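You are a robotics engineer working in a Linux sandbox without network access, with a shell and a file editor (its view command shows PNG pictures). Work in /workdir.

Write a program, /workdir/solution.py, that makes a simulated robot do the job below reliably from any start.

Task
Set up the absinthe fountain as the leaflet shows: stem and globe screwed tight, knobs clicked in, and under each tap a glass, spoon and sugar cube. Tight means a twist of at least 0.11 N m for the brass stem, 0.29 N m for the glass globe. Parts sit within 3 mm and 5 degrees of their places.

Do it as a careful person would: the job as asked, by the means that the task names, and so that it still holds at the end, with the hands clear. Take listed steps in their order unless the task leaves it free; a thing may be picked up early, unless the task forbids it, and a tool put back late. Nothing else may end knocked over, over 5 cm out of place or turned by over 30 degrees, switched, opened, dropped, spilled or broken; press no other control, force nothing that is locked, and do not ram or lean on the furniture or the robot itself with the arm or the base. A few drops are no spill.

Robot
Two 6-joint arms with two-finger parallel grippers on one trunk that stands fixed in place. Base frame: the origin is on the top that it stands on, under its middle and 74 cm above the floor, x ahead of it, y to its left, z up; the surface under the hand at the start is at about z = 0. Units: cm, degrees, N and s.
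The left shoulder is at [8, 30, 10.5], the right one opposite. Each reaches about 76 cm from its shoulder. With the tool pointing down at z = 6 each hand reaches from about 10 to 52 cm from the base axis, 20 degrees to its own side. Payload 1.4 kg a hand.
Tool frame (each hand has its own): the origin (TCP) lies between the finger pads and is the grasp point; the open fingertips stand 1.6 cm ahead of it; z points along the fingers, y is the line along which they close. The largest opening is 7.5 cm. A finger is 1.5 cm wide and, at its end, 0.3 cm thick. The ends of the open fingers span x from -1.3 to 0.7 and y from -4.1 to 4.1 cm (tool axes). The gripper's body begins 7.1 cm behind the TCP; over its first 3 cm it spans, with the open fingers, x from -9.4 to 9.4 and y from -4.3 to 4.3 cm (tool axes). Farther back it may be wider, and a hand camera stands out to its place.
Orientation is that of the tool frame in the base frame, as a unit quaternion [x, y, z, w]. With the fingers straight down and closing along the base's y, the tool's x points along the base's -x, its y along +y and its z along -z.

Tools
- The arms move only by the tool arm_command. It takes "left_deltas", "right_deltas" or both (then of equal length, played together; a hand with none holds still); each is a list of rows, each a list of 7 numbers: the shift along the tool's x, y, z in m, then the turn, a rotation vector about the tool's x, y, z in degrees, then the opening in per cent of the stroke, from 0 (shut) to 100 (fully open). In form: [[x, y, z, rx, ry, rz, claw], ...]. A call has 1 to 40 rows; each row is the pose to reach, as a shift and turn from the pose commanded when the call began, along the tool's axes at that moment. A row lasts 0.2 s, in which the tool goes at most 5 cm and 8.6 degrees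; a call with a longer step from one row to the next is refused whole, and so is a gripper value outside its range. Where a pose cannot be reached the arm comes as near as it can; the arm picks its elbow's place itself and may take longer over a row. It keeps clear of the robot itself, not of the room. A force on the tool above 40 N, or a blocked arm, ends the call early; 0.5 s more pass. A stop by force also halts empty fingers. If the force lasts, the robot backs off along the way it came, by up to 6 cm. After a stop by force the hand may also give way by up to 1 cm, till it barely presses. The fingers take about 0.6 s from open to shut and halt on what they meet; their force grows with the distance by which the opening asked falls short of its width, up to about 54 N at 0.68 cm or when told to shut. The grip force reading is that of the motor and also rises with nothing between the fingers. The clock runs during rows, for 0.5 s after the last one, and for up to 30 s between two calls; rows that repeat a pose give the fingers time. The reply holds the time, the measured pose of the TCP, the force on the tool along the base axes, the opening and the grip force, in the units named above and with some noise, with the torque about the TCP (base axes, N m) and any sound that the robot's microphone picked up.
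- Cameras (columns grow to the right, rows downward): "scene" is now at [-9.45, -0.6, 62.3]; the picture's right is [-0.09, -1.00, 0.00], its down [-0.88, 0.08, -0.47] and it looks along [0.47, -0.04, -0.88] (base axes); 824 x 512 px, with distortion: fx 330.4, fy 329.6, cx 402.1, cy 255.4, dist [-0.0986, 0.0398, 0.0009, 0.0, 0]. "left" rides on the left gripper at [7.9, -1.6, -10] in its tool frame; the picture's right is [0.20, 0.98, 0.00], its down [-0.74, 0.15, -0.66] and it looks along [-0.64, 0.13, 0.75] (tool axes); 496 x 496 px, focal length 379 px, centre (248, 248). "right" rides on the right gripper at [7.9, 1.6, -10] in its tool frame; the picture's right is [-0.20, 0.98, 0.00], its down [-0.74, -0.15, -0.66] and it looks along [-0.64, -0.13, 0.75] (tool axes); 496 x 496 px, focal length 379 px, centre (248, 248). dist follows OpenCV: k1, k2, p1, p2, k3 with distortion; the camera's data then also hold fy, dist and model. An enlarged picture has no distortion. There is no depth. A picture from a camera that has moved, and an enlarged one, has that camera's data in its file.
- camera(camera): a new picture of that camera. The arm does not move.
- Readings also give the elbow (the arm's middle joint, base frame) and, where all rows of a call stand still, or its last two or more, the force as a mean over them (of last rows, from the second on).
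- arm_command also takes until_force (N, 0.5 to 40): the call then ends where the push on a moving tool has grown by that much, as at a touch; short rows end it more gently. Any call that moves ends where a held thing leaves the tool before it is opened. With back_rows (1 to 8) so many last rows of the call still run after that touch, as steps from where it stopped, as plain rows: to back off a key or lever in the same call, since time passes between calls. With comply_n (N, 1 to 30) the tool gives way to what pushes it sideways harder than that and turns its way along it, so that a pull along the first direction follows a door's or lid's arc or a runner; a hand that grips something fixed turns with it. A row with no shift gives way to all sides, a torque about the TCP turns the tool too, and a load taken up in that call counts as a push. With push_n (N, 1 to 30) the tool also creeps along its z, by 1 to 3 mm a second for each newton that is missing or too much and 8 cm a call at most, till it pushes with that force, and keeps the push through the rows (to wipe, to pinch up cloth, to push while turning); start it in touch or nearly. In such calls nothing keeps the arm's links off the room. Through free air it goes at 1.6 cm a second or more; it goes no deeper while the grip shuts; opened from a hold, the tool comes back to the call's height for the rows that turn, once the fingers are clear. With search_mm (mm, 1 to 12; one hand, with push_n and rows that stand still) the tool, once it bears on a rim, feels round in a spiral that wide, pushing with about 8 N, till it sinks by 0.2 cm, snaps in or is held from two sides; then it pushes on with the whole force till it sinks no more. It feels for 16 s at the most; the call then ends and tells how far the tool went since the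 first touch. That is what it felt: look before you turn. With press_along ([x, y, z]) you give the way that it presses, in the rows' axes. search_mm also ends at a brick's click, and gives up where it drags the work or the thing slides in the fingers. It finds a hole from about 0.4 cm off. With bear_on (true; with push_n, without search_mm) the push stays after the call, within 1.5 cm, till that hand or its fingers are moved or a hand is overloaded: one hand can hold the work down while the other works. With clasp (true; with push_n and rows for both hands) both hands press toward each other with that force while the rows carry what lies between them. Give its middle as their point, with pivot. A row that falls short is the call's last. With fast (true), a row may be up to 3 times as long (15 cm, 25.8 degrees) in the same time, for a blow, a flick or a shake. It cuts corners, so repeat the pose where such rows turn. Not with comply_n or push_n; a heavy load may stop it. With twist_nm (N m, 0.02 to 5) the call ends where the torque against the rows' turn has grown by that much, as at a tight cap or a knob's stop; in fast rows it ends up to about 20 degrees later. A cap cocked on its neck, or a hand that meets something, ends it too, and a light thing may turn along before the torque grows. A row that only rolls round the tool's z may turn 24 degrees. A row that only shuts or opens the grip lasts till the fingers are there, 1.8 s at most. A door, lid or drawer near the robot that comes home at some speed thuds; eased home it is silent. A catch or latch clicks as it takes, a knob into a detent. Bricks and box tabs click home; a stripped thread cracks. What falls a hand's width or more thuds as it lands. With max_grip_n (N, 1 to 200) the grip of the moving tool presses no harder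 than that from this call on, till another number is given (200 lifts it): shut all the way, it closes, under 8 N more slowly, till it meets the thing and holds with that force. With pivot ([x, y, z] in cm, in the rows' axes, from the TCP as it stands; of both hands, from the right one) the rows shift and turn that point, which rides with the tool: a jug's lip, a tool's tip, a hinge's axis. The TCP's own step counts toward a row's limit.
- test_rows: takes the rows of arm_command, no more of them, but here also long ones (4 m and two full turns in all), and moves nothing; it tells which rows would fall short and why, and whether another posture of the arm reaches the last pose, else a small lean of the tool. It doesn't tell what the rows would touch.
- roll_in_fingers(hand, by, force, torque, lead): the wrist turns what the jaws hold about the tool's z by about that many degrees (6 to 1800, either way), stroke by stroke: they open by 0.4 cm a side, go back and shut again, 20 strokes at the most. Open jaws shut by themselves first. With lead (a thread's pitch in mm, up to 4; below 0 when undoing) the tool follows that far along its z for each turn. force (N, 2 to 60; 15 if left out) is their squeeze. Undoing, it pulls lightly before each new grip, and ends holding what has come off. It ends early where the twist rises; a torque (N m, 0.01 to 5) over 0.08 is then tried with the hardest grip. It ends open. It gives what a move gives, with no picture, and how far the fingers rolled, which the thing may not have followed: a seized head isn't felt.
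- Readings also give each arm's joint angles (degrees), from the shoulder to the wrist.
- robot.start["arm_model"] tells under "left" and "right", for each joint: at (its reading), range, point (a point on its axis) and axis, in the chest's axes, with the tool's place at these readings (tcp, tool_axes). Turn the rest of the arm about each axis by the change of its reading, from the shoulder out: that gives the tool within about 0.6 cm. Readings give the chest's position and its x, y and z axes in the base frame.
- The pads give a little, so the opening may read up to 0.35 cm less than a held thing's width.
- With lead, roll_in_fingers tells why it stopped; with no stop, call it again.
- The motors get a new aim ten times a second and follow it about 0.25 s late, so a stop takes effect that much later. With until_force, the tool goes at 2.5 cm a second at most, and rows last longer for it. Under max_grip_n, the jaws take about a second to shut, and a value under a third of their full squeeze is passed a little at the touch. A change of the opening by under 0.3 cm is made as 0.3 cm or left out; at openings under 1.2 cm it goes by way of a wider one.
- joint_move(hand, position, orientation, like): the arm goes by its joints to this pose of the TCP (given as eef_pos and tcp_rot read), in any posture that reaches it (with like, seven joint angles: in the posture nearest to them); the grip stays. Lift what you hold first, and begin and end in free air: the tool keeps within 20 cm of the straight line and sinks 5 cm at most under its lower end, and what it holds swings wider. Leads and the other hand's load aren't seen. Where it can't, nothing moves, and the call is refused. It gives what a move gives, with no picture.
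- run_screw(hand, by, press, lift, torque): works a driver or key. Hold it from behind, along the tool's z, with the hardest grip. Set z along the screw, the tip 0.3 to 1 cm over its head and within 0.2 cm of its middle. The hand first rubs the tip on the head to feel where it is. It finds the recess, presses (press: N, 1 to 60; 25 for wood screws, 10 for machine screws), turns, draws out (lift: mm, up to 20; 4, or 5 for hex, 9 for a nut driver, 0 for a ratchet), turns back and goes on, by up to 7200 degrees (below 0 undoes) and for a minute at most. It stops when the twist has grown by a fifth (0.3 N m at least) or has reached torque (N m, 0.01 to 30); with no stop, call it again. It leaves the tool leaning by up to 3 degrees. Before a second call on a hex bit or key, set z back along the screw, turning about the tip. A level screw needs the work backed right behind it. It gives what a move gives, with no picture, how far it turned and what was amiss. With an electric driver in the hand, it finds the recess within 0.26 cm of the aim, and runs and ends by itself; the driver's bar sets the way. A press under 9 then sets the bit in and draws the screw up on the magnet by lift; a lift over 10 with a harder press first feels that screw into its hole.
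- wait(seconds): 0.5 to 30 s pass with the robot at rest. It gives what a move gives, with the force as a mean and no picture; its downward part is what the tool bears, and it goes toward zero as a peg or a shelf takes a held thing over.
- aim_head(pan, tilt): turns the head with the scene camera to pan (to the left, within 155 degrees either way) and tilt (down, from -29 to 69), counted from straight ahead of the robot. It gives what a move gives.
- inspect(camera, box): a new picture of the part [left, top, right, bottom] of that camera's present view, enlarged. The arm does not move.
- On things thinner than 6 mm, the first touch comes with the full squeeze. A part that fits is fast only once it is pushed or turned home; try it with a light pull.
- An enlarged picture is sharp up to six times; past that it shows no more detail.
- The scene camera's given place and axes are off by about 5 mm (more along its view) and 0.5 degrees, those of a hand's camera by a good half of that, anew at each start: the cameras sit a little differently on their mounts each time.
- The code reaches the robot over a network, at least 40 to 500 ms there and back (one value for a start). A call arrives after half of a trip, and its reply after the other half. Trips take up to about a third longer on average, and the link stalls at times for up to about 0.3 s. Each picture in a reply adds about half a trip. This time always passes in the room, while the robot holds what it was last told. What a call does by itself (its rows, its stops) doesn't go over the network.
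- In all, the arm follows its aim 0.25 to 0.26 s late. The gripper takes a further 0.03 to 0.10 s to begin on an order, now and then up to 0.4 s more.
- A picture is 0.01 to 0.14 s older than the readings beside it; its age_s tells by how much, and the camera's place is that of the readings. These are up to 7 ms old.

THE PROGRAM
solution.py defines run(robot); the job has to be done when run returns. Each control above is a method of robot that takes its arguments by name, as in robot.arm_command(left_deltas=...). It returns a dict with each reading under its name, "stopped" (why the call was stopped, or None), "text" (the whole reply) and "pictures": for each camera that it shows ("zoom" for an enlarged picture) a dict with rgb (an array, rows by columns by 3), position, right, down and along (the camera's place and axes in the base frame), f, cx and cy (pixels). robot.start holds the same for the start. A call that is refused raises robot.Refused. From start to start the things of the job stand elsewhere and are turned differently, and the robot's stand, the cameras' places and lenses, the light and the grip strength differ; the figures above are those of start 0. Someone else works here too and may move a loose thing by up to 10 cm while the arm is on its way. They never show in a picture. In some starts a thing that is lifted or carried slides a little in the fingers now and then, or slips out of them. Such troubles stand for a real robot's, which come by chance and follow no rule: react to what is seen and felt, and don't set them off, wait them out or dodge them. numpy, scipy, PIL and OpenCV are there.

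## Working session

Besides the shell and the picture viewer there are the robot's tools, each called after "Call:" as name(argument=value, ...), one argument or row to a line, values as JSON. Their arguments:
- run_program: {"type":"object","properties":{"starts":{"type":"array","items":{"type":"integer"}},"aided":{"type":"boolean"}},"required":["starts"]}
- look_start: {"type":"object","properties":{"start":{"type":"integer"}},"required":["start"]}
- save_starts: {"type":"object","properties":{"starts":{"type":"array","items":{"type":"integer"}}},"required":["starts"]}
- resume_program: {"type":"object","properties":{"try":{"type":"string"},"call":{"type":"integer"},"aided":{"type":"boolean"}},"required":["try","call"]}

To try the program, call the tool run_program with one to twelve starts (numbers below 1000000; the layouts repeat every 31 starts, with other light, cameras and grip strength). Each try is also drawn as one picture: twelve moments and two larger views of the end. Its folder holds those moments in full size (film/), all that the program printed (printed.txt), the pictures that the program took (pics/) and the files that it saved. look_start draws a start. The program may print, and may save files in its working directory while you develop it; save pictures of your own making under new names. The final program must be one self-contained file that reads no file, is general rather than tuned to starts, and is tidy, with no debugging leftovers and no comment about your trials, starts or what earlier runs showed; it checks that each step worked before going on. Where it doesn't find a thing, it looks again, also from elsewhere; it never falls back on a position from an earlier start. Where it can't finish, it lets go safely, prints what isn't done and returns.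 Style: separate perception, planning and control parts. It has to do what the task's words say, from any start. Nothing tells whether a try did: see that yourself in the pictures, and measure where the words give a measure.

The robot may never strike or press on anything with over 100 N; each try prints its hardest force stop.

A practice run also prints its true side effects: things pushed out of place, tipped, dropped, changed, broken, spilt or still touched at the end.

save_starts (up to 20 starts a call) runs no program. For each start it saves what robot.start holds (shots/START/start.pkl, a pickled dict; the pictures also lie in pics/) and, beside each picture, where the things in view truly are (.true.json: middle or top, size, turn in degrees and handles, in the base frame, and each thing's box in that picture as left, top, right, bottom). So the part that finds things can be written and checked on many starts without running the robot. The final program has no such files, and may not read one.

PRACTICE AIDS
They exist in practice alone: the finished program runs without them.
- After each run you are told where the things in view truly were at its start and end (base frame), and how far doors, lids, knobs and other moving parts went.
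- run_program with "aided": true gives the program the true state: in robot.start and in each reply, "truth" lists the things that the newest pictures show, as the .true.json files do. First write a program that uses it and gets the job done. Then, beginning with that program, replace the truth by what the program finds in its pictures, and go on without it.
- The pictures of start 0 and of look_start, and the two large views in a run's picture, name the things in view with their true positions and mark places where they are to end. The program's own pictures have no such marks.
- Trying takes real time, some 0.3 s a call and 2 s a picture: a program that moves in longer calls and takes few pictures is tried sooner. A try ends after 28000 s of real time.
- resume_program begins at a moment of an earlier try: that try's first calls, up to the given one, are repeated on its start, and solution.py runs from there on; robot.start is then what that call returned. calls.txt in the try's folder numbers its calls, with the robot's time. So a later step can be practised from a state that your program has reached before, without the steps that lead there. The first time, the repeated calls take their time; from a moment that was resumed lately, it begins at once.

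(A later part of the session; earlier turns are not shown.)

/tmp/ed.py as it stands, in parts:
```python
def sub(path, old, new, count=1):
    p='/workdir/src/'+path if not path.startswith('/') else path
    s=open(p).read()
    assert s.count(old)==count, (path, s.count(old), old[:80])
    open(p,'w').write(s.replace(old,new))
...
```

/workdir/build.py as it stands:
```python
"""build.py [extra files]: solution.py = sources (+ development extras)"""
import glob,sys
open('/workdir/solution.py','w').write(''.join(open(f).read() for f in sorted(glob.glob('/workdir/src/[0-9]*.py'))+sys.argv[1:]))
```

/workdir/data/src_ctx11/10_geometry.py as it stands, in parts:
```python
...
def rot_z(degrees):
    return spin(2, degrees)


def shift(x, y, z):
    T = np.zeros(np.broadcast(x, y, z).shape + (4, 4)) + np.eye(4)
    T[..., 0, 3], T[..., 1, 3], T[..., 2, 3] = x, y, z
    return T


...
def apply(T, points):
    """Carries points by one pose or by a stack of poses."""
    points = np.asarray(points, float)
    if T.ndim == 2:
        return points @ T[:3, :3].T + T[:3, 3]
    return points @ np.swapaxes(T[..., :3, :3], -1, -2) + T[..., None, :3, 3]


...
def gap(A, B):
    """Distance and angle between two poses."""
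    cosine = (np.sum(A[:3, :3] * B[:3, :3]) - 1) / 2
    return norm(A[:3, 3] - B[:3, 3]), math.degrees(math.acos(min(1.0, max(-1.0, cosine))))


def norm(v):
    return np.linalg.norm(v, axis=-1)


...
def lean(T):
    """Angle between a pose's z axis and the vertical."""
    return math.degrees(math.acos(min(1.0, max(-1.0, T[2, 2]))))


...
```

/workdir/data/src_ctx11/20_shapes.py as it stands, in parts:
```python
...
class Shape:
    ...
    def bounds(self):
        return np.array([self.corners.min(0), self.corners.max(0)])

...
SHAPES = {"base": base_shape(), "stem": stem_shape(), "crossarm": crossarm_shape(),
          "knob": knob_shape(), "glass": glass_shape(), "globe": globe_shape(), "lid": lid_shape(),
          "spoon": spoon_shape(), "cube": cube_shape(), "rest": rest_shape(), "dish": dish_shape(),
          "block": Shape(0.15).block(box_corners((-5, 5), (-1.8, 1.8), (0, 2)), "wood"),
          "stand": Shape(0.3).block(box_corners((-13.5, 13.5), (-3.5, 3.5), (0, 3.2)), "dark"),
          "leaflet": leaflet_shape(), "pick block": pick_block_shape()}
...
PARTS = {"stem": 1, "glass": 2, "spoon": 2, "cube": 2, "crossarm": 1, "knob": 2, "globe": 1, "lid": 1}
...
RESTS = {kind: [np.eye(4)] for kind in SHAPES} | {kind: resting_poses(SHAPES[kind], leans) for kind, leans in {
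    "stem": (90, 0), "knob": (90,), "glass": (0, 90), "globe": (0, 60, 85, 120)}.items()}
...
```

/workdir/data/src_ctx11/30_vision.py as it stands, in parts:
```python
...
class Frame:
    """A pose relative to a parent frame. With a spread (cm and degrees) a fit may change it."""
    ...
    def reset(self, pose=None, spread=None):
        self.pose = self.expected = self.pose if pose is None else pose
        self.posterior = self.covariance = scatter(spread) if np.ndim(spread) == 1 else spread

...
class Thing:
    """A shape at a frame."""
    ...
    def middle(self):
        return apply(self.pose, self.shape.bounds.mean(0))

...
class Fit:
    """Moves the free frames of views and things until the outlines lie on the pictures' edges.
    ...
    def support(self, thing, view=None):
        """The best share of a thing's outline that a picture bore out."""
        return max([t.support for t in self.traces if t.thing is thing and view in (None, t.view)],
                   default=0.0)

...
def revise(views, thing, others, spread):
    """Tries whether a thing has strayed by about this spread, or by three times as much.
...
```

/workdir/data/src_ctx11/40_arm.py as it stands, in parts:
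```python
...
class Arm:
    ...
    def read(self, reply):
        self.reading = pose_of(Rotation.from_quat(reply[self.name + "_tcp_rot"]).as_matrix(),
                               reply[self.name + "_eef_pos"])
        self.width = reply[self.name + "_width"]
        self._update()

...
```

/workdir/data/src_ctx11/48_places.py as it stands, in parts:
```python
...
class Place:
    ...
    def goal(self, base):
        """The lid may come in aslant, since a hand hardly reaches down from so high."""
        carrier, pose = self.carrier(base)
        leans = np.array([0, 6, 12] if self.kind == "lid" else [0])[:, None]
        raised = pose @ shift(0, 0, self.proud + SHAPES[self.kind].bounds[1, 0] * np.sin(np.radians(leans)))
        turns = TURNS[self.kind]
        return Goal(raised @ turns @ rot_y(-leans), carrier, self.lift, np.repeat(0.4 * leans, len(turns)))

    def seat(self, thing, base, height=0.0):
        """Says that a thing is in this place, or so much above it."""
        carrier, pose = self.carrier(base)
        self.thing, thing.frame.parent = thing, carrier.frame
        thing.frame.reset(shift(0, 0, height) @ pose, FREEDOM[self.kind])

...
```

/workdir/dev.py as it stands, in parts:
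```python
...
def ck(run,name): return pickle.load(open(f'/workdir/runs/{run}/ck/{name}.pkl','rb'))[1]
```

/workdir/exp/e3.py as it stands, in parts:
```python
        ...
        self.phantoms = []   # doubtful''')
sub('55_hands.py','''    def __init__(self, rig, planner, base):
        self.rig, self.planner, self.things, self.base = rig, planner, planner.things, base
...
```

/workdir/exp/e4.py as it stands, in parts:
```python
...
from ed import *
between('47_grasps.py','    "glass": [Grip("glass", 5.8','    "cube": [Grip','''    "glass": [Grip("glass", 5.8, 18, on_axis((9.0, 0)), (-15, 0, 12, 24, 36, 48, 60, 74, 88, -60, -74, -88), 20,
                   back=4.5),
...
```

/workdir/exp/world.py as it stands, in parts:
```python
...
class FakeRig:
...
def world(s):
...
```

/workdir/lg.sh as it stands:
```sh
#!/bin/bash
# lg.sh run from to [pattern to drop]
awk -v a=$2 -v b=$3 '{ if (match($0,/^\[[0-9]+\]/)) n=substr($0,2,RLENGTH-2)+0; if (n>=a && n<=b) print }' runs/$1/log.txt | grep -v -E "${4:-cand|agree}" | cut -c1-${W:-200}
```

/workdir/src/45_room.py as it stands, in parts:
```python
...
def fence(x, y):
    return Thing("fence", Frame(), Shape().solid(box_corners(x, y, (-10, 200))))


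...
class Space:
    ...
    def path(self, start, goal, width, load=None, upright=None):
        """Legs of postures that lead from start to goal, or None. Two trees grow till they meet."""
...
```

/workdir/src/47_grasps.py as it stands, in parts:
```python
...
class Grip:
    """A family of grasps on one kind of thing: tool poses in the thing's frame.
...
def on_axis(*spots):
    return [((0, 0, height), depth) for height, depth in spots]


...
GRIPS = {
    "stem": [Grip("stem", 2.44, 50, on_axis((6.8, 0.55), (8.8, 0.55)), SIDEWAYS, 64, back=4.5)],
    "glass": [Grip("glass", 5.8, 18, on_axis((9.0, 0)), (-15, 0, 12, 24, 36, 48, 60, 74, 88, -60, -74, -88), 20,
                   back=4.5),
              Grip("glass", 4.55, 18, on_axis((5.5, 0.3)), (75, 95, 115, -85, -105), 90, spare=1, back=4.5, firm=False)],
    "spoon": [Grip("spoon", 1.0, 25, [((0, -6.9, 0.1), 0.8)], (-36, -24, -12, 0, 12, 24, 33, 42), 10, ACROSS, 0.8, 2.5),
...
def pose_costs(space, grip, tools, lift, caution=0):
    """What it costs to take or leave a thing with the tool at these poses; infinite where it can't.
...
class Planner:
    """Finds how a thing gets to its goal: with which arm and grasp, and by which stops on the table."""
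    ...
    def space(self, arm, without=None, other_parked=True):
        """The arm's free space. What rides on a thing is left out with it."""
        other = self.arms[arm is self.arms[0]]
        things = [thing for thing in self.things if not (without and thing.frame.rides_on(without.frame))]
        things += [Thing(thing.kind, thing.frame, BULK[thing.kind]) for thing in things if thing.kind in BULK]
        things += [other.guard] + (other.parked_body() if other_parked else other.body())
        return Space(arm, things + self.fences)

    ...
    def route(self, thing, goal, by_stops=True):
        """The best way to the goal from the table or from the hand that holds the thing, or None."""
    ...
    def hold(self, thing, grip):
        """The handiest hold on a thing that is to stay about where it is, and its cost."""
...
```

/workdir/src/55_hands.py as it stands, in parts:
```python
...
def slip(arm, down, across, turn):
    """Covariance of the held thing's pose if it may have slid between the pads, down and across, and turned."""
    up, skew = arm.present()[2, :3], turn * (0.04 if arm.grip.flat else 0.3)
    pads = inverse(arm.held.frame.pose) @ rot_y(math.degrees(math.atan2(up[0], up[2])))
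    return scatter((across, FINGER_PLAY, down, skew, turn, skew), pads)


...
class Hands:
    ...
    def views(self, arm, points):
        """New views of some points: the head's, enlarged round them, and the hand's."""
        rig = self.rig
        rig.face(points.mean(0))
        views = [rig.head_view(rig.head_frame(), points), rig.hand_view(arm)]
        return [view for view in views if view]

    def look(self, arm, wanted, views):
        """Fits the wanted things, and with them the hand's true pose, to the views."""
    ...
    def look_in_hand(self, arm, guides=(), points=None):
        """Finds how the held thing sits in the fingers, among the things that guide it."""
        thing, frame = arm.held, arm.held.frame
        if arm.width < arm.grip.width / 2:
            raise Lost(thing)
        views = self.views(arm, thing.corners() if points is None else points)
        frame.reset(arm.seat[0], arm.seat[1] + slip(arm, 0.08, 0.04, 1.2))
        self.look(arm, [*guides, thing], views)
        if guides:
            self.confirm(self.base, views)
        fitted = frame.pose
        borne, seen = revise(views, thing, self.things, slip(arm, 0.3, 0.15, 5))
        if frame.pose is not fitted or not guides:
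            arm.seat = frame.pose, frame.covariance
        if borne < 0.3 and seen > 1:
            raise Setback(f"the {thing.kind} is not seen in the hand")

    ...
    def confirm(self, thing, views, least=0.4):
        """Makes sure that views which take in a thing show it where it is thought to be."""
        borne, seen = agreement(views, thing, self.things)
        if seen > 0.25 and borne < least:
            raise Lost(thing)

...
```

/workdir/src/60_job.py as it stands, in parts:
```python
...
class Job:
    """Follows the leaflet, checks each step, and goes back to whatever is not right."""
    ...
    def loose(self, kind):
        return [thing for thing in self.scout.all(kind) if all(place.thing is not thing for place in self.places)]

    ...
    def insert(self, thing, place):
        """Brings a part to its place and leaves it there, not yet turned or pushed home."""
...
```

View /workdir/runs/054_start17/film.png

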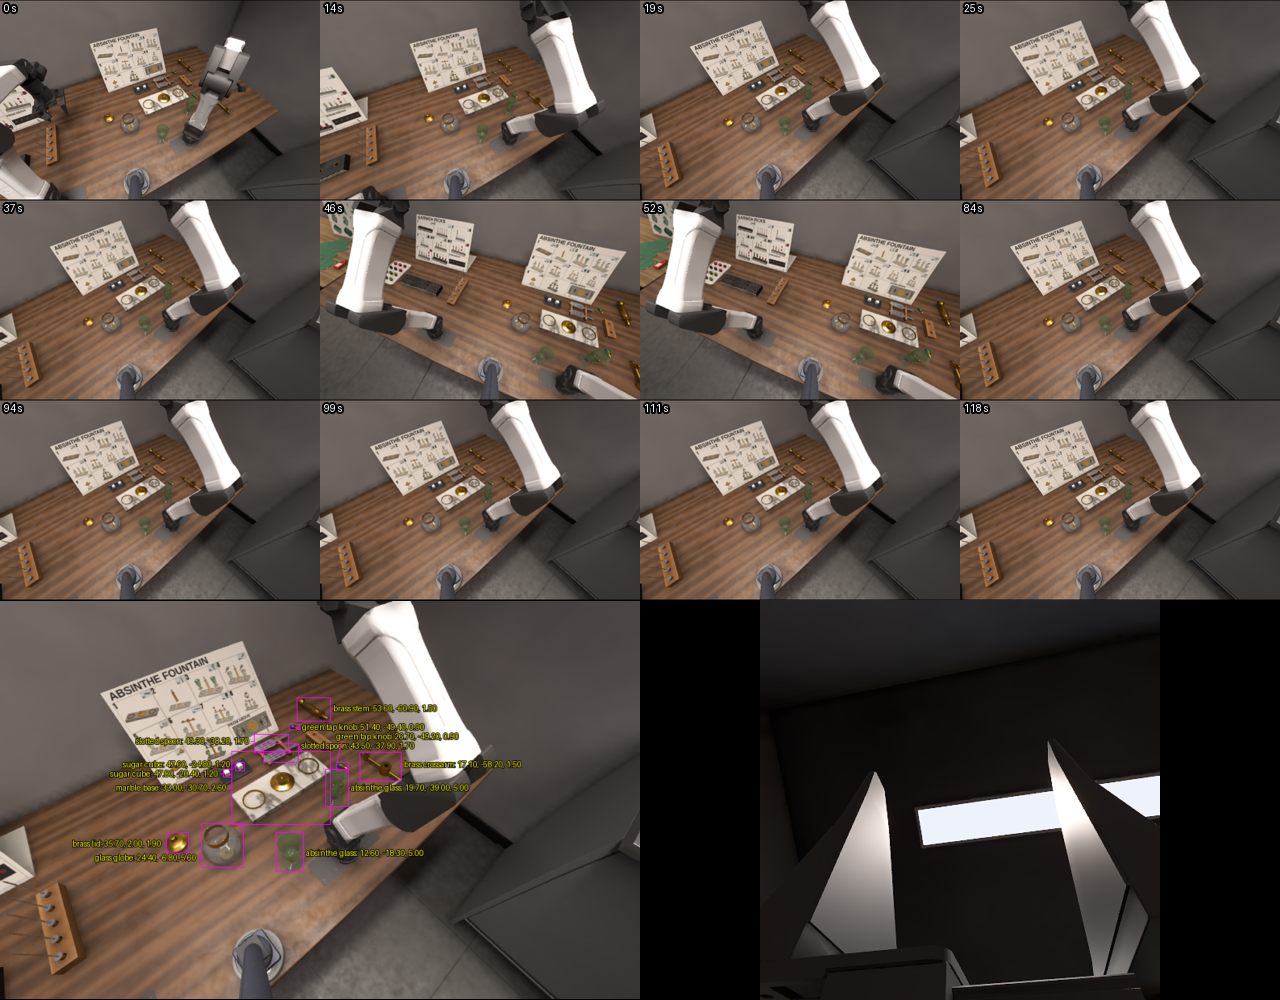

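```bash
cd /workdir; cat > exp/sweep.py <<'E'
import sys; sys.path.insert(0,'/workdir/exp')
from world import *
R=FakeRig(); rng=np.random.default_rng(0)
if len(sys.argv)<2:
    P=[]
    for s in range(16):
        W=world(s); P+=[(t.kind,min(norm(t.middle[:2]-[8,y]) for y in(30,-30)),*t.middle[:2]) for t in W if t.kind in PARTS]
    for k in PARTS: d=np.array([p[1:] for p in P if p[0]==k]); print(k,d.min(0).round(),d.max(0).round())
for kind in (sys.argv[1].split(',') if len(sys.argv)>1 else PARTS):
  for ai,att in enumerate(RESTS[kind]):
    line=f'{kind:9s}{lean(att):4.0f}'
    for r in (12,16,20,30,40,48,52,56,60,64):
        ok=0;n=24
        for i in range(n):
            a=np.radians(rng.uniform(-60,60) if r>25 else rng.uniform(-85,85)); T=shift(8+r*np.cos(a),-30+r*np.sin(a),0)@rot_z(360*i/n)@att
            T=shift(*(T[:2,3]-apply(T,SHAPES[kind].bounds.mean(0))[:2]),0)@T
            th=Thing(kind,Frame(T)); pl=Planner(R.arms,[th],R.head_pose[:3,3]); pl.fences=[fence((71,200),(-200,200))]
            ok+=any(np.isfinite(pose_costs(pl.space(arm,th),g,T@g.poses,2,0)).any() for arm in R.arms[::-1] for g in GRIPS[kind])
        line+=f'  {r}:{100*ok//n:3d}'
    print(line,flush=True)
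E
./py exp/sweep.py
```

```text
stem [ 15.  14. -65.] [47. 54.  1.]
glass [ 11.  10. -35.] [43. 51. 51.]
spoon [ 35.  41. -58.] [51. 50. 13.]
cube [ 31.  36. -33.] [48. 48. 37.]
crossarm [ 18.  12. -73.] [ 48.  53. -13.]
knob [  8.  12. -90.] [62. 54. 28.]
globe [ 17.  25. -19.] [46. 48. 60.]
lid [ 13.  15. -18.] [52. 56. 61.]
stem       90  12: 66  16: 87  20:100  30:100  40:100  48: 50  52: 45  56: 45  60: 45  64: 37
stem        0  12: 91  16: 87  20:100  30:100  40:100  48:100  52:100  56:100  60:100  64: 75
glass       0  12:100  16:100  20:100  30:100  40:100  48:100  52:100  56:100  60:100  64: 66
glass      88  12: 91  16:100  20:100  30:100  40:100  48:100  52:100  56: 79  60: 50  64:  8
spoon       0  12:100  16:100  20:100  30:100  40:100  48:100  52: 87  56: 62  60: 45  64: 33
spoon       0  12: 95  16:100  20:100  30:100  40:100  48:100  52: 54  56: 33  60: 41  64: 25
cube        0  12: 62  16:100  20:100  30:100  40:100  48:100  52:100  56:100  60: 79  64: 45
crossarm    0  12: 91  16:100  20:100  30:100  40:100  48:100  52:100  56:100  60:100  64: 87
knob       90  12: 83  16:100  20:100  30:100  40:100  48:100  52:100  56:100  60: 87  64: 41
globe       0  12:100  16:100  20:100  30:100  40:100  48:100  52:100  56:100  60:100  64: 66
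globe      59  12: 91  16:100  20:100  30:100  40:100  48:100  52:100  56:100  60: 87  64: 66
globe      93  12: 75  16:100  20:100  30:100  40: 95  48: 83  52: 91  56: 79  60: 79  64: 37
globe     113  12: 41  16: 83  20: 87  30: 91  40: 75  48: 70  52: 66  56: 58  60: 41  64: 20
lid         0  12: 91  16:100  20:100  30:100  40:100  48:100  52:100  56:100  60:100  64: 83
```

```bash
cd /workdir; grep -A7 '^def stem_shape\|^def knob_shape\|^def crossarm_shape\|^def lid_shape' src/20_shapes.py; python - <<'E'
import sys; sys.path.insert(0,'exp')
from ed import *
sub('47_grasps.py','''SIDEWAYS, 64, back=4.5)],''','''SIDEWAYS, 64, back=4.5),
             Grip("stem", 2.44, 50, on_axis((8.8, 0.7)), (42, 138, -38, -48, -60, -138), 90, back=3.5, firm=False)],''')
E
./py exp/sweep.py stem; cat > /tmp/a.py <<'E'
import sys; sys.path.insert(0,'/workdir/exp')
from world import *
J=ck('054_start17','0039x'); k=J.loose('stem')[0]
print([len(g.poses) for g in GRIPS['stem']])
t0=time.time(); r=J.planner.route(k,J.places[0].goal(J.base)); print(r and (r.cost,r.hold.arm.name,r.hold.grasp,r.first_stop.pose),time.time()-t0)
E
./py /tmp/a.py
```

```text
def stem_shape():
    return Shape().lathe([(0, 0), (1.58, 0), (1.49, 1.35), (0.89, 2.25), (1.22, 5.1), (1.21, 9.5),
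                          (0.88, 11.05), (1.47, 11.77), (1.47, STEM_COLLAR), (0.58, STEM_COLLAR),
                          (0.58, 15.1), (0.36, 15.25), (0.36, STEM_TOP), (0, STEM_TOP)], "brass")


def crossarm_shape():
    shape = Shape().lathe([(0, 0), (1.64, 0), (1.64, HUB_HEIGHT), (0.61, HUB_HEIGHT), (0.61, 2.5)], "brass")
    for turn in (rot_z(0), rot_z(180)):
        shape.lathe([(0, 0.2), (0.55, 0.2), (0.99, 0.6), (0.99, SOCKET_TOP), (0.46, SOCKET_TOP),
                     (0.46, 2)], "brass", turn @ shift(SOCKET_X, 0, 0))
        tube = turn @ shift(0, 0, 1.2) @ rot_y(90)
        shape.lathe([(0.48, 1.6), (0.48, SOCKET_X - 1)], "brass", tube, ends=False)
        shape.lathe([(0.28, SOCKET_X + 1), (0.28, 9.5)], "brass", tube, ends=False)
--
def knob_shape():
    shape = Shape(0.06)
    shape.lathe([(0, 0), (0.28, 0), (0.38, 0.17), (0.38, KNOB_PIN), (0.78, KNOB_PIN), (0.78, 1.8),
                 (0.7, 1.8)], "brass")
    return shape.lathe([(0.7, 1.8), (0.87, 2.15), (0.86, 3.3), (0.65, 3.55), (0, KNOB_HEIGHT)], "green")


def glass_shape():
--
def lid_shape():
    return Shape(0.1).lathe([(0, 0), (2.22, 0), (2.22, LID_PLUG), (2.8, LID_PLUG), (2.8, 1.0),
                             (1.7, 1.7), (0.5, 2.1), (0.78, 2.55), (0.75, 3.5), (0.54, 3.8), (0, 3.8)],
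                            "brass")


def spoon_shape():
    """The origin is under the middle of the slots; the tip points along y."""
stem       90  12: 66  16: 87  20:100  30:100  40:100  48: 95  52: 70  56: 54  60: 45  64: 45
stem        0  12: 91  16:100  20:100  30:100  40:100  48:100  52:100  56:100  60:100  64: 75
[26, 5]
(np.float64(19.092781356891095), 'right', array([[ 0.5 , -0.  ,  0.87, -0.61],
       [-0.  , -1.  , -0.  ,  0.  ],
       [ 0.87,  0.  , -0.5 ,  9.15],
       [ 0.  ,  0.  ,  0.  ,  1.  ]]), array([[  0.01,  -0.  ,  -1.  ,  22.15],
       [ -0.  ,  -1.  ,   0.  , -49.  ],
       [ -1.  ,   0.  ,  -0.01,   1.58],
       [  0.  ,   0.  ,   0.  ,   1.  ]])) 0.7861337661743164
```

```bash
cd /workdir; python - <<'E'
import sys; sys.path.insert(0,'exp')
from ed import *
sub('47_grasps.py','''Grip("stem", 2.44, 50, on_axis((8.8, 0.7)), (42, 138, -38, -48, -60, -138), 90, back=3.5, firm=False)],''','''Grip("stem", 2.44, 50, on_axis((7.3, 1.15)), (*range(45, 150, 15), *range(-135, -40, 15)), 90,
                  spare=0.65, firm=False)],''')
E
./py exp/sweep.py stem; ./py /tmp/a.py
```

```text
stem       90  12: 66  16: 87  20:100  30:100  40:100  48:100  52:100  56:100  60: 66  64: 50
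stem        0  12: 91  16:100  20:100  30:100  40:100  48:100  52:100  56:100  60:100  64: 79
[26, 14]
(np.float64(18.22487583088286), 'right', array([[ 0.49,  0.17,  0.85, -0.98],
       [ 0.09, -0.98,  0.15, -0.17],
       [ 0.87,  0.  , -0.5 ,  7.88],
       [ 0.  ,  0.  ,  0.  ,  1.  ]]), array([[  0.01,  -0.  ,  -1.  ,  22.15],
       [ -0.  ,  -1.  ,   0.  , -49.  ],
       [ -1.  ,   0.  ,  -0.01,   1.58],
       [  0.  ,   0.  ,   0.  ,   1.  ]])) 0.9299125671386719
```

```bash
cd /workdir; W=230 ./lg.sh 054_start20 420 566 'agree|cand|park|REVIEW' | cut -c1-210 | head -70; sed -n '445,470p' runs/054_start20/calls.txt | cut -c1-150
```

```text
[420]    fit 1.5s base 0.79/0.85 mv 0.04,0.1; stem 0.66/0.67 mv 0.03,0.1; glass 0.74/0.67 mv 0.04,0.1; glass 0.74/0.00 mv 0.03,0.1; spoon 0.69/0.55 mv 0.03,0.2; spoon 0.73/0.00 mv 0.02,0.2; cube 0.63/0.62 mv 0.
[420]     revise stem 0.66 seen 1.29 MOVED 0.00,0.1 
[420]     revise glass 0.73 seen 1.04 MOVED 0.01,0.1 
[420]     revise glass 0.75 seen 0.75 MOVED 0.01,0.2 
[420]     revise spoon 0.61 seen 1.45 MOVED 0.02,0.0 
[420]     revise spoon 0.72 seen 0.84 MOVED 0.02,0.1 
[420]     revise cube 0.60 seen 1.71 MOVED 0.03,0.1 
[420]     revise cube 0.62 seen 1.00 MOVED 0.01,0.1 
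[420]
        stem [ 0.01 -0.03 -0.07]0.1
        glass [ 0.02 -0.   -0.  ]0.1
        glass [ 0.08 -0.11 -0.  ]0.3
        spoon [-0.04  0.07  0.02]0.4
        spoon [-0.01 -0.05  0.02]0.2
        cube [ 0.03 -0.02  0.  ]1.5
        cube [ 0.07 -0.02  0.  ]0.2
[420] == PLACE crossarm cpu 121
[422] take crossarm[ 25.2 -35.2   1.5] right tilt 34 at [ 0.6 -0.   3.4]
[422] reach crossarm[ 25.2 -35.2   1.5] right tilt 34 at [ 0.6 -0.   3.4] 
[427]    fit 0.3s crossarm 0.75/0.71 mv 0.21,0.4; tool [ 0.05 -0.01  0.08 -0.06  0.09  0.03]
[431]    width 3.21
[435]    fit 0.3s crossarm 0.75/0.69 mv 0.07,0.4; tool [ 0.   -0.02 -0.01  0.05  0.01  0.  ]
[435]     revise crossarm 0.73 seen 1.63   w 3.21
[435] carry right goal[27.2  2.9 16.3]
[437] line_up right goal[27.2  2.9 16.3] 4.50 
[441]    fit 0.4s base 0.79/0.84 mv 0.01,0.2; stem 0.74/0.00 mv 0.03,0.2; crossarm 0.70/0.00 mv 0.77,0.6; tool [-0.03  0.19  0.36 -0.04  0.21  0.32]
[441]     revise crossarm 0.49 seen 1.66   w 3.19
[448]    fit 0.4s base 0.80/0.83 mv 0.01,0.0; stem 0.77/0.76 mv 0.03,0.0; crossarm 0.72/0.00 mv 0.64,0.4; tool [-0.01 -0.01  0.37 -0.18  0.09 -0.03]
[448]     revise crossarm 0.51 seen 1.65   w 3.19
[455]    fit 0.4s base 0.80/0.82 mv 0.00,0.0; stem 0.76/0.73 mv 0.01,0.0; crossarm 0.71/0.00 mv 0.55,0.3; tool [-0.03  0.03  0.26 -0.02  0.01  0.03]
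[455]     revise crossarm 0.49 seen 1.66   w 3.19
[455] lower right goal[27.2  2.9 16.3] 3.30
[460] feel_in right goal[27.2  2.9 16.3] 3.00 0.15
[469]   ^ at fill>insert>feel_in
[469] SETBACK the crossarm did not go in
[470]       ease F [-1.2, -0.8, -2.6] M [0.0, 0.01, 0.01] tcp [27.22  2.47 20.05] yaw -179.5
[470] rise right 3.00
[473]    fit 0.2s crossarm 0.71/0.00 mv 0.38,0.5; tool [0.06 0.1  0.17 0.09 0.05 0.15]
[473]     revise crossarm 0.51 seen 1.67   w 3.19
[473] == PLACE crossarm cpu 127
[473] carry right goal[27.2  2.9 16.3]
[474] line_up right goal[27.2  2.9 16.3] 4.50 
[476]    fit 0.5s base 0.85/0.81 mv 0.00,0.0; stem 0.74/0.77 mv 0.01,0.0; crossarm 0.72/0.00 mv 0.30,0.2; tool [ 0.01 -0.01  0.15  0.11 -0.17 -0.03]
[476]     revise crossarm 0.51 seen 1.66   w 3.19
[483]    fit 0.5s base 0.81/0.84 mv 0.00,0.0; stem 0.76/0.69 mv 0.01,0.0; crossarm 0.71/0.00 mv 0.20,0.2; tool [-0.01 -0.04  0.13  0.03 -0.08 -0.09]
[483]     revise crossarm 0.51 seen 1.66   w 3.19
[487]    fit 0.5s base 0.80/0.84 mv 0.00,0.0; stem 0.73/0.66 mv 0.00,0.0; crossarm 0.71/0.00 mv 0.18,0.4; tool [ 0.02 -0.09  0.02  0.05  0.04  0.14]
[487]     revise crossarm 0.50 seen 1.66   w 3.19
[487] lower right goal[27.2  2.9 16.3] 3.30
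[491] feel_in right goal[27.2  2.9 16.3] 3.00 0.15
[501]   ^ at fill>insert>feel_in
[501] SETBACK the crossarm did not go in
[502]       ease F [-0.4, -2.2, -4.0] M [0.04, -0.01, 0.01] tcp [27.26  2.54 20.13] yaw -177.9
[502] rise right 3.00
[505]    fit 0.3s crossarm 0.70/0.63 mv 0.25,0.4; tool [-0.12  0.1  -0.15 -0.02 -0.04  0.05]
[505]     revise crossarm 0.66 seen 1.65   w 3.19
[505] carry right goal[ 25.1 -35.    0. ]
[506] set_down right goal[ 50. -29.   0.]
[506] line_up right goal[ 50. -29.   0.] 0.70  0.40
[508]    fit 0.2s crossarm 0.75/0.71 mv 0.19,0.9; tool [-0.13 -0.16 -0.13  0.01 -0.26 -0.18]
[508]     revise crossarm 0.74 seen 1.40   w 3.19
[515]    fit 0.3s crossarm 0.75/0.70 mv 0.13,0.2; tool [-0.04 -0.1  -0.07 -0.04 -0.08 -0.12]
[515]     revise crossarm 0.73 seen 1.35   w 3.19
[515] lower right goal[ 50. -29.   0.] 0.03
[520] let_go right 
[523]    fit 1.0s base 0.79 mv 0.02,0.2; stem 0.65 mv 0.03,0.2; glass 0.75 mv 0.02,0.2; glass 0.75 mv 0.02,0.2; spoon 0.74 mv 0.05,0.2; spoon 0.73 mv 0.04,0.2; cube 0.69 mv 0.07,1.7; cube 0.64 mv 0.04,0.7;
[523]     revise stem 0.62 seen 1.00 MOVED 0.00,0.1 
[523]     revise glass 0.75 seen 0.79 MOVED 0.00,0.1 
[523]     revise glass 0.71 seen 0.75 MOVED 0.00,0.0 
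[523]     revise spoon 0.76 seen 0.86 MOVED 0.03,0.1 
445 759.8 s arm_command
446 760.8 s arm_command
447 760.8 s inspect
448 760.9 s camera
449 763.4 s arm_command
450 764.4 s arm_command
451 765.3 s arm_command
452 766.2 s arm_command
453 767.2 s arm_command
454 767.3 s inspect
455 767.4 s camera
456 770.2 s arm_command
457 771.2 s arm_command
458 772.1 s arm_command
459 773.1 s arm_command
460 774.0 s arm_command
461 775.4 s arm_command
462 779.1 s arm_command
463 782.9 s arm_command
464 786.6 s arm_command
465 790.4 s arm_command
466 794.1 s arm_command
467 797.9 s arm_command
468 801.6 s arm_command
469 805.4 s arm_command
470 806.3 s arm_command
```

```bash
cd /workdir; python mont.py t.png 1 1320 runs/054_start20/fits/0441.jpg runs/054_start20/fits/0505.jpg; sed -n '/^class Trace/,/^def agreement/p' src/30_vision.py
```

```text
class Trace:
    """The visible outline of one thing in one view, and the picture's edges near it."""

    def __init__(self, view, thing, others, limit=260):
        self.view, self.thing = view, thing
        T, eye = thing.pose, view.frame.world[:3, 3]
        rows = thing.shape.outline(apply(inverse(T), eye))
        pixels, depth = view.project(apply(T, rows[:, :3]))
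        whole = max(len(rows), 1)
        rows = rows[view.inside(pixels, 3) & (depth > 2)]
        in_view, probed = len(rows), np.clip(len(rows), 1, 2 * limit)
        rows = rows[np.linspace(0, in_view - 1, min(in_view, probed)).astype(int)]
        rows = rows[~hidden_by([thing], apply(T, rows[:, :3]), eye, True)]
        bare = max(len(rows), 1)
        blockers = [t for t in others if t is not thing] + view.blockers
        rows = rows[~hidden_by(blockers, apply(T, rows[:, :3]), eye)]
        self.visible = in_view / whole * len(rows) / bare
        length = in_view * thing.shape.spacing * len(rows) / probed
        self.usable = len(rows) >= 12 and length > 4.5   # a shorter scrap would fit any edge
        rows = rows[np.linspace(0, len(rows) - 1, min(len(rows), limit)).astype(int)]
        self.local, self.rim = rows[:, :3], rows[:, 10] > 0
        self.tints = np.where(self.rim, rows[:, 9], 0).astype(int)
        rates = view.pixel_rates(self.points())
        tangent = unit(np.einsum("nij,nj->ni", rates, rows[:, 3:6] @ T[:3, :3].T))
        outward = np.einsum("nij,nj->ni", rates, rows[:, 6:9] @ T[:3, :3].T)
        self.normals = tangent[:, ::-1] * [1, -1]
        self.normals *= np.where((self.normals * outward).sum(1) < 0, -1, 1)[:, None]
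        self.scale = view.f / max(norm(self.points().mean(0) - eye), 1) if len(rows) else 1
        self.noise = math.hypot(0.55, 0.018 * self.scale)
        self.support = 0.0

    def __len__(self):
        return len(self.local)

    def points(self):
        return apply(self.thing.pose, self.local)

    def find_edges(self, reach):
        """Notes the four best edges along each normal, within so many pixels."""
        step = max(1.0, reach / 24)
        offsets = np.arange(-math.ceil(reach / step) - 3, math.ceil(reach / step) + 4) * step
        self.anchors = self.view.project(self.points())[0]
        line = self.anchors[:, None] + offsets[:, None] * self.normals[:, None]
        image = self.view.blurred(0.7 if step < 1.5 else 1.5)
        side = (self.normals[:, ::-1] * [1, -1])[:, None] * step
        colours = sum(self.view.sample(image, line + k * side) for k in (-2.5, -1, 1, 2.5)) / 4
        change = (colours[:, :-2] - colours[:, 2:]) / (cv2.blur(colours, (9, 1))[:, 1:-1] + 20)
        light = change.mean(2, keepdims=True)
        strength = np.sqrt((0.55 * light[..., 0]) ** 2 + ((change - light) ** 2).sum(2))
        tinted = (change * TINT_TABLE[self.tints][:, None]).sum(2)
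        strength = strength + 0.8 * np.maximum(tinted, 0)
        a, b, c = strength[:, :-2], strength[:, 1:-1], strength[:, 2:]
        fitting = np.clip(0.45 + 1.6 * tinted[:, 1:-1] / (b + 1e-6), 0.15, 1)
        quality = ((b > a) & (b >= c)) * b * b / (b * b + 0.06 ** 2) * fitting
        quality *= self.view.inside(line[:, 2:-2], 1) * np.sqrt(b / (b.max(1, keepdims=True) + 1e-6))
        where = offsets[2:-2] + step * 0.5 * (a - c) / np.minimum(a - 2 * b + c, -1e-6)
        best = np.argsort(-quality, axis=1)[:, :4]
        self.offsets = np.take_along_axis(where, best, 1)
        self.quality = np.take_along_axis(quality, best, 1)

    def misses(self, width):
        """Distance from each outline point to its edge, and the trust in that edge."""
        moved = ((self.view.project(self.points())[0] - self.anchors) * self.normals).sum(1)
        miss = self.offsets - moved[:, None]
        likely = self.quality * np.exp(-0.5 * (miss / width) ** 2)
        total = likely.sum(1)
        return (likely * miss).sum(1) / (total + 1e-9), total / (total + 0.12)


class Fit:
    """Moves the free frames of views and things until the outlines lie on the pictures' edges.

    The pairs of view and thing are taken in turn, each searched for only as far as the earlier
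    ones leave it uncertain. A pair whose outline the picture does not bear out is left out.
    """

    def __init__(self, pairs, others=(), least_support=0.45):
        self.others = list({id(t): t for t in list(others) + [t for _, t in pairs]}.values())
        frames = [f for view, thing in pairs for f in view.frame.chain() + thing.frame.chain()]
        self.frames = list({id(f): f for f in frames}.values())
        self.prior = np.zeros((6 * len(self.frames),) * 2)
        for i, frame in enumerate(self.frames):
            self.prior[6 * i:6 * i + 6, 6 * i:6 * i + 6] = np.linalg.inv(frame.covariance)
        self.covariance = np.linalg.inv(self.prior)
        self.traces = []
        self.random = np.random.default_rng(0)
        for view, thing in pairs:
            self._take_up(view, thing, least_support)
        self.traces = [Trace(t.view, t.thing, self.others) for t in self.traces]
        self.traces = [t for t in self.traces if t.usable]
        for trace in self.traces:
            trace.find_edges(4 * trace.noise + 2)
        self._settle(self.traces, (1.6, 1.3, 1.1, 1.1))
        for i, frame in enumerate(self.frames):
            frame.posterior = self.covariance[6 * i:6 * i + 6, 6 * i:6 * i + 6]

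    def support(self, thing, view=None):
        """The best share of a thing's outline that a picture bore out."""
        return max([t.support for t in self.traces if t.thing is thing and view in (None, t.view)],
                   default=0.0)

    def _rates(self, trace):
        """How the outline's pixels change with each free frame."""
        points = trace.points()
        pixel = trace.view.pixel_rates(points)
        rates = np.zeros((len(points), 2, 6 * len(self.frames)))
        for sign, owner in ((1, trace.thing.frame), (-1, trace.view.frame)):
            for frame in owner.chain():
                T, i = frame.world, 6 * self.frames.index(frame)
                rates[:, :, i:i + 3] += sign * pixel @ T[:3, :3]
                rates[:, :, i + 3:i + 6] += sign * np.cross((points - T[:3, 3])[:, None], pixel) @ T[:3, :3]
        return rates

    def _move(self, step):
        for i, frame in enumerate(self.frames):
            frame.pose = frame.pose @ from_twist(step[6 * i:6 * i + 6])

    def _search(self, trace):
        """Tries many poses within the present uncertainty and moves to the best one."""
        pick = np.linspace(0, len(trace) - 1, min(len(trace), 110)).astype(int)
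        root = np.linalg.cholesky(self.covariance + 1e-12 * np.eye(len(self.covariance)))
        rates = self._rates(trace)[pick] @ root / math.sqrt(len(pick))
        _, sizes, ways = np.linalg.svd(rates.reshape(-1, len(root)), full_matrices=False)
        used = sizes > 0.8
        if not used.any() or sizes[0] < 1.5 * trace.noise:
            return
        sizes, ways = sizes[used], ways[used]
        moves = (rates @ ways.T * math.sqrt(len(pick))).reshape(-1, len(sizes)).T
        pixels = trace.view.project(trace.points()[pick])[0]
        best, width = np.zeros((1, len(sizes))), np.full(len(sizes), 1.25)
        sigmas = [s for s in (12, 6, 3, 1.5) if s < max(sizes[0] / 2, 2)]
        for sigma in sigmas + sigmas[-1:]:
            count = 1500 if len(best) == 1 and sizes[0] > 6 else 600
            trials = best[np.arange(count) % len(best)]
            trials[len(best):] += width * self.random.normal(size=trials[len(best):].shape)
            spots = pixels + (trials @ moves).reshape(count, -1, 2)
            score = trace.view.edge_strength(spots, trace.normals[pick], trace.tints[pick], sigma)
            score = score.mean(1) - 0.006 * (trials * trials).sum(1)
            best, width = trials[np.argsort(-score)[:12]], np.minimum(0.8 * sigma / sizes, 0.6)
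        self._move(root @ ways.T @ best[0])

    def _settle(self, traces, widths):
        """Least-squares steps with edges trusted within these multiples of their noise."""
        for width in widths:
            matrix = self.prior.copy()
            drift = [to_twist(inverse(f.expected) @ f.pose) for f in self.frames]
            pull = -self.prior @ np.concatenate(drift or [[]])
            for trace in traces:
                miss, trust = trace.misses(trace.noise * (width if trace is traces[-1] else min(width, 2)))
                trace.support = float(trust[trace.rim].mean()) if trace.rim.any() else 0.0
                rates = (self._rates(trace) * trace.normals[:, :, None]).sum(1)
                weight = trust * min(1, 40 / len(trace)) / trace.noise ** 2
                # Light and blur may swell or shrink a silhouette, so its size counts for little.
                swell = weight * trace.rim / math.sqrt(weight @ trace.rim + (0.8 * trace.noise) ** -2)
                weighted = weight * rates.T - np.outer(swell @ rates, swell)
                matrix += weighted @ rates
                pull += weighted @ miss
            self.covariance = np.linalg.inv(matrix)
            self._move(self.covariance @ pull)

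    def _take_up(self, view, thing, least_support):
        before, covariance = [f.pose for f in self.frames], self.covariance
        trace = Trace(view, thing, self.others)
        if trace.usable:
            self._search(trace)
        for widths in ((5, 3.5, 2.5, 2), (2.5, 1.8, 1.4, 1.2, 1.2)):
            trace = Trace(view, thing, self.others)
            if not trace.usable:
                break
            trace.find_edges(2.5 * widths[0] * trace.noise)
            self._settle(self.traces + [trace], widths)
        if trace.usable and trace.support >= least_support:
            self.traces.append(trace)
        else:
            self.covariance = covariance
            for frame, pose in zip(self.frames, before):
                frame.pose = pose


def agreement(views, thing, others):
```

View /workdir/t.png

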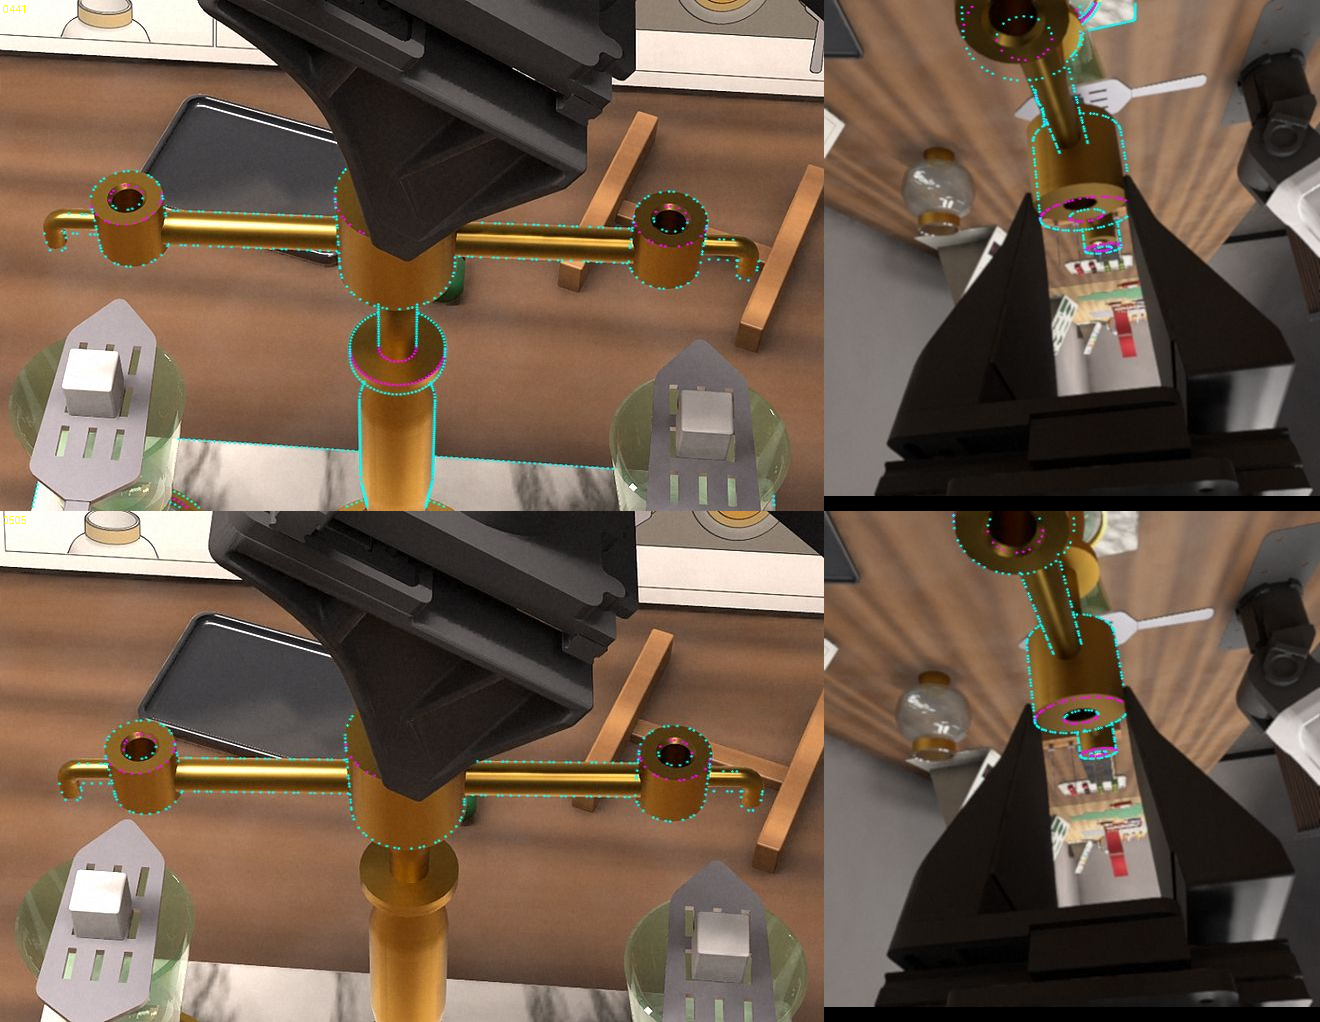

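```bash
cd /workdir; python - <<'E'
import sys; sys.path.insert(0,'exp')
from ed import *
sub('55_hands.py','''        frame.reset(arm.seat[0], arm.seat[1] + slip(arm, 0.08, 0.04, 1.2))
        self.look(arm, [*guides, thing], views)
        if guides:
            self.confirm(self.base, views)
        fitted = frame.pose
        borne, seen = revise(views, thing, self.things, slip(arm, 0.3, 0.15, 5))
''','''        settling, sliding = slip(arm, 0.08, 0.04, 1.2), slip(arm, 0.3, 0.15, 5)
        frame.reset(arm.seat[0], arm.seat[1] + settling)
        if Fit([(views[-1], thing)], self.things).support(thing) < 0.55 or gap(frame.pose, arm.seat[0])[0] > 0.3:
            fitted = frame.pose
            revise(views[-1:], thing, self.things, sliding)
            if frame.pose is not fitted or gap(frame.pose, arm.seat[0])[0] > 0.3:
                arm.seat = frame.pose, sliding / 2
        frame.reset(arm.seat[0], arm.seat[1] + settling)
        self.look(arm, [*guides, thing], views)
        if guides:
            self.confirm(self.base, views)
        fitted = frame.pose
        borne, seen = revise(views, thing, self.things, sliding)
''')
E
sed -n '/^class Frame/,/^def scatter/p' src/30_vision.py src/10_geometry.py | head -60; grep -n "fit .*/0.00 mv" runs/054_start*/log.txt | grep -E '(glass|spoon|cube|knob|crossarm|globe|lid|stem) [0-9.]+/0.00 mv [0-9.,]+; tool' | awk -F'; ' '{print $(NF-1)}' | awk '{print $1}' | sort | uniq -c
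```

```text
class Frame:
    """A pose relative to a parent frame. With a spread (cm and degrees) a fit may change it."""

    def __init__(self, pose=np.eye(4), spread=None, parent=None):
        self.parent = parent
        self.reset(pose, spread)

    def reset(self, pose=None, spread=None):
        self.pose = self.expected = self.pose if pose is None else pose
        self.posterior = self.covariance = scatter(spread) if np.ndim(spread) == 1 else spread

    @property
    def world(self):
        return self.pose if self.parent is None else self.parent.world @ self.pose

    def rides_on(self, frame):
        return self is frame or (self.parent is not None and self.parent.rides_on(frame))

    def chain(self):
        """The frames that a fit may change, from this one up."""
        above = self.parent.chain() if self.parent else []
        return above if self.covariance is None else [self] + above


class Thing:
    """A shape at a frame."""

    def __init__(self, kind, frame, shape=None):
        self.kind, self.frame, self.shape = kind, frame, shape or SHAPES[kind]

    @property
    def pose(self):
        return self.frame.world

    @property
    def position(self):
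        return self.frame.world[:3, 3]

    @property
    def middle(self):
        return apply(self.pose, self.shape.bounds.mean(0))

    def corners(self):
        return apply(self.pose, self.shape.corners)


def level_scatter(thing, spread):
    """Covariance of a thing's pose from spreads along and about the room's axes through its middle."""
    return scatter(spread, inverse(thing.pose) @ shift(*thing.middle))


def stand(thing, pose, slide, turn):
    """Says that a thing rests at about this pose: it may be off sideways and about the vertical."""
    thing.frame.parent = None
    thing.frame.reset(pose)
    thing.frame.reset(spread=level_scatter(thing, (slide, slide, 0.02, 0.15, 0.15, turn)))


def askew(thing):
    """Covariance of the pose of a thing that may have fallen and lie aslant on something."""
      6 crossarm
      3 cube
      1 glass
      3 globe
      1 runs/054_start18/log.txt:747:[611]
      1 runs/054_start19/log.txt:797:[576]
      1 runs/054_start19/log.txt:798:[579]
      1 runs/054_start19/log.txt:93:[63]
      1 runs/054_start20/log.txt:553:[473]
      1 runs/054_start20/log.txt:924:[768]
      1 runs/054_start21/log.txt:1007:[679]
      1 runs/054_start21/log.txt:1008:[682]
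      1 runs/054_start21/log.txt:1075:[691]
      1 runs/054_start21/log.txt:1077:[699]
      1 runs/054_start21/log.txt:587:[480]
      1 runs/054_start21/log.txt:798:[636]
      1 runs/054_start21/log.txt:799:[639]
      1 runs/054_start21/log.txt:873:[646]
      1 runs/054_start21/log.txt:874:[649]
      2 spoon
```

```bash
cd /workdir; cat > exp/stop.py <<'E'

_fill2=Job.fill
class Stop(BaseException): pass
LEFT=[int(open('/workdir/resume_n.txt').read())]
def fill(s,p):
    _fill2(s,p); LEFT[0]-=1
    if LEFT[0]<=0: raise Stop
Job.fill=fill
_run=run
def run(robot):
    try: _run(robot)
    except Stop: print('stopped')
E
echo 1 > resume_n.txt; echo 054_start20/ck/0420.pkl > resume.txt; python build.py exp/hj.py exp/stop.py; W=200 ./lg.sh 054_start19 192 215 'agree|cand|REVIEW|revise' | cut -c1-150 | tail -22;  W=200 ./lg.sh 054_start16 400 412 'cand|REVIEW' | cut -c1-260 | grep -A3 -B3 'glass' | head -20
```

```text
[195] park right
[196] calibrate left
[198]    fit 0.1s fingers 0.88 mv 0.00,0.0;
[198]    fit 0.2s base 0.82 mv 0.01,0.1; tool [-0.22 -1.55 -0.21 -0.12 -3.1  -0.05]
[200]    fit 0.1s fingers 0.87 mv 0.00,0.0;
[200]    fit 0.1s base 0.83 mv 0.00,0.0; tool [ 0.26  0.21  0.2  -0.21  0.25 -0.03]
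[202]    fit 0.1s fingers 0.86 mv 0.00,0.0;
[202]    fit 0.1s base 0.83 mv 0.00,0.0; tool [-0.13  0.02 -0.05 -0.18 -0.1   0.07]
[204]    fit 0.1s fingers 0.89 mv 0.00,0.0;
[204]    fit 0.1s base 0.81 mv 0.00,0.0; tool [-0.03  0.05  0.02 -0.14  0.01  0.05]
[204]   ^ at fill>insert>bring>bring_out>calibrate>travel
[204] SETBACK the left arm has no clear way
[204] rise left 3.00
[206]    fit 0.3s base 0.78 mv 0.00,0.1; stem 0.00 mv 0.01,0.1; glass 0.67 mv 0.04,0.2;
[206]
        stem [-0.01  0.02  0.03]0.1
        glass [-0.03  0.11 -0.  ]0.1
[206] == PLACE glass cpu 80
[208] park left
[209] take glass[16.3 -9.7  5. ] right tilt 24 at [0. 0. 9.]
[209] reach glass[16.3 -9.7  5. ] right tilt 24 at [0. 0. 9.] 
[212]    fit 0.3s glass 0.57/0.75 mv 0.02,3.2; tool [-0.03 -0.05 -0.06  0.17 -0.09 -0.06]
[402]       ease F [-0.6, 0.8, -2.0] M [-0.03, 0.03, -0.02] tcp [24.04 -9.49 19.55] yaw 176.7
[402] let_go right
[406]    fit 1.9s base 0.83/0.00 mv 0.02,0.1; stem 0.68/0.78 mv 0.06,0.1; glass 0.53/0.00 mv 0.39,0.1; glass 0.63/0.00 mv 0.04,0.1; spoon 0.73/0.72 mv 0.06,0.1; spoon 0.74/0.61 mv 0.06,0.2; cube 0.58/
[406]       agree base 0.84 seen 0.65
[406]       agree stem 0.60 seen 0.74
[406]       agree stem 0.73 seen 0.74
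[406]     revise stem 0.73 seen 0.74 MOVED 0.05,0.2 
[406]       agree glass 0.50 seen 0.33
[406]       agree glass 0.54 seen 0.34
[406]       agree glass 0.52 seen 0.33
[406]     revise glass 0.50 seen 0.33 MOVED 0.03,0.2 
[406]       agree glass 0.50 seen 0.84
[406]       agree glass 0.64 seen 0.83
[406]     revise glass 0.64 seen 0.83 MOVED 0.07,0.4 
[406]       agree spoon 0.59 seen 0.88
[406]       agree spoon 0.75 seen 0.89
[406]     revise spoon 0.75 seen 0.89 MOVED 0.04,0.2 
--
[406]       agree crossarm 0.58 seen 1.86
[406]       agree crossarm 0.73 seen 1.86
```

Call:
resume_program(
  try="054_start20",
  call=420,
)

```text
start 20: the program ran to its end; ended at 809 s after 52 calls; force stops 0; side effects: none; picture: runs/055_start20/film.png
truly, at the start (base frame, cm): marble base middle [27.2, 3.2, 2.6], turned 89.0 degrees; brass crossarm middle [25.0, -34.8, 1.5], turned 85.0 degrees; brass lid middle [29.1, 29.1, 1.9], turned -178.0 degrees; absinthe glass middle [13.4, 16.2, 5.0], turned 134.0 degrees; slotted spoon middle [43.1, -8.5, 1.7], turned -20.0 degrees; sugar cube middle [48.7, 12.7, 1.2], turned -111.0 degrees; absinthe glass middle [40.7, 21.6, 5.0], turned 169.0 degrees; slotted spoon middle [48.5, -10.5, 1.7], turned -20.0 degrees; sugar cube middle [47.5, 8.5, 1.2], turned -101.0 degrees; brass stem middle [45.7, -34.3, 1.5], turned 120.0 degrees; green tap knob middle [43.6, 2.2, 0.9], turned 106.0 degrees; green tap knob middle [55.8, -22.7, 0.9], turned -55.0 degrees; glass globe middle [48.6, 34.7, 5.6], turned -120.0 degrees; small wooden block middle [40.5, -21.5, 1.0], turned 0.0 degrees; sugar dish middle [48.1, 10.6, 0.4], turned -106.0 degrees; spoon rest middle [46.2, -8.2, 0.8], turned -110.0 degrees
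truly, at the end (base frame, cm): marble base middle [27.1, 3.2, 2.6], turned 90.0 degrees; brass crossarm middle [27.1, 3.1, 17.7], turned -91.0 degrees; brass lid middle [29.1, 29.1, 1.9], turned -178.0 degrees; absinthe glass middle [27.1, -6.6, 7.1], turned 109.0 degrees; slotted spoon middle [24.8, 12.9, 12.3], turned -90.0 degrees; sugar cube middle [27.1, -6.6, 13.2], turned 180.0 degrees; absinthe glass middle [27.3, 13.0, 7.1], turned 117.0 degrees; slotted spoon middle [24.6, -6.7, 12.3], turned -90.0 degrees; sugar cube middle [27.2, 13.0, 13.2], turned -90.0 degrees; brass stem middle [27.1, 3.2, 12.2], turned -120.0 degrees; green tap knob middle [43.6, 2.2, 0.9], turned 106.0 degrees; green tap knob middle [55.8, -22.7, 0.9], turned -55.0 degrees; sugar dish middle [48.1, 10.6, 0.4], turned -106.0 degrees; spoon rest middle [46.2, -8.2, 0.8], turned -110.0 degrees; fountain leaflet middle [64.5, 3.4, 13.3], turned -90.0 degrees; cocktail pick middle [29.5, 61.0, 6.9], turned 90.0 degrees
[465] examine glass
[472]   -> True [0.15 0.27] None
crossarm@472 stopped
```

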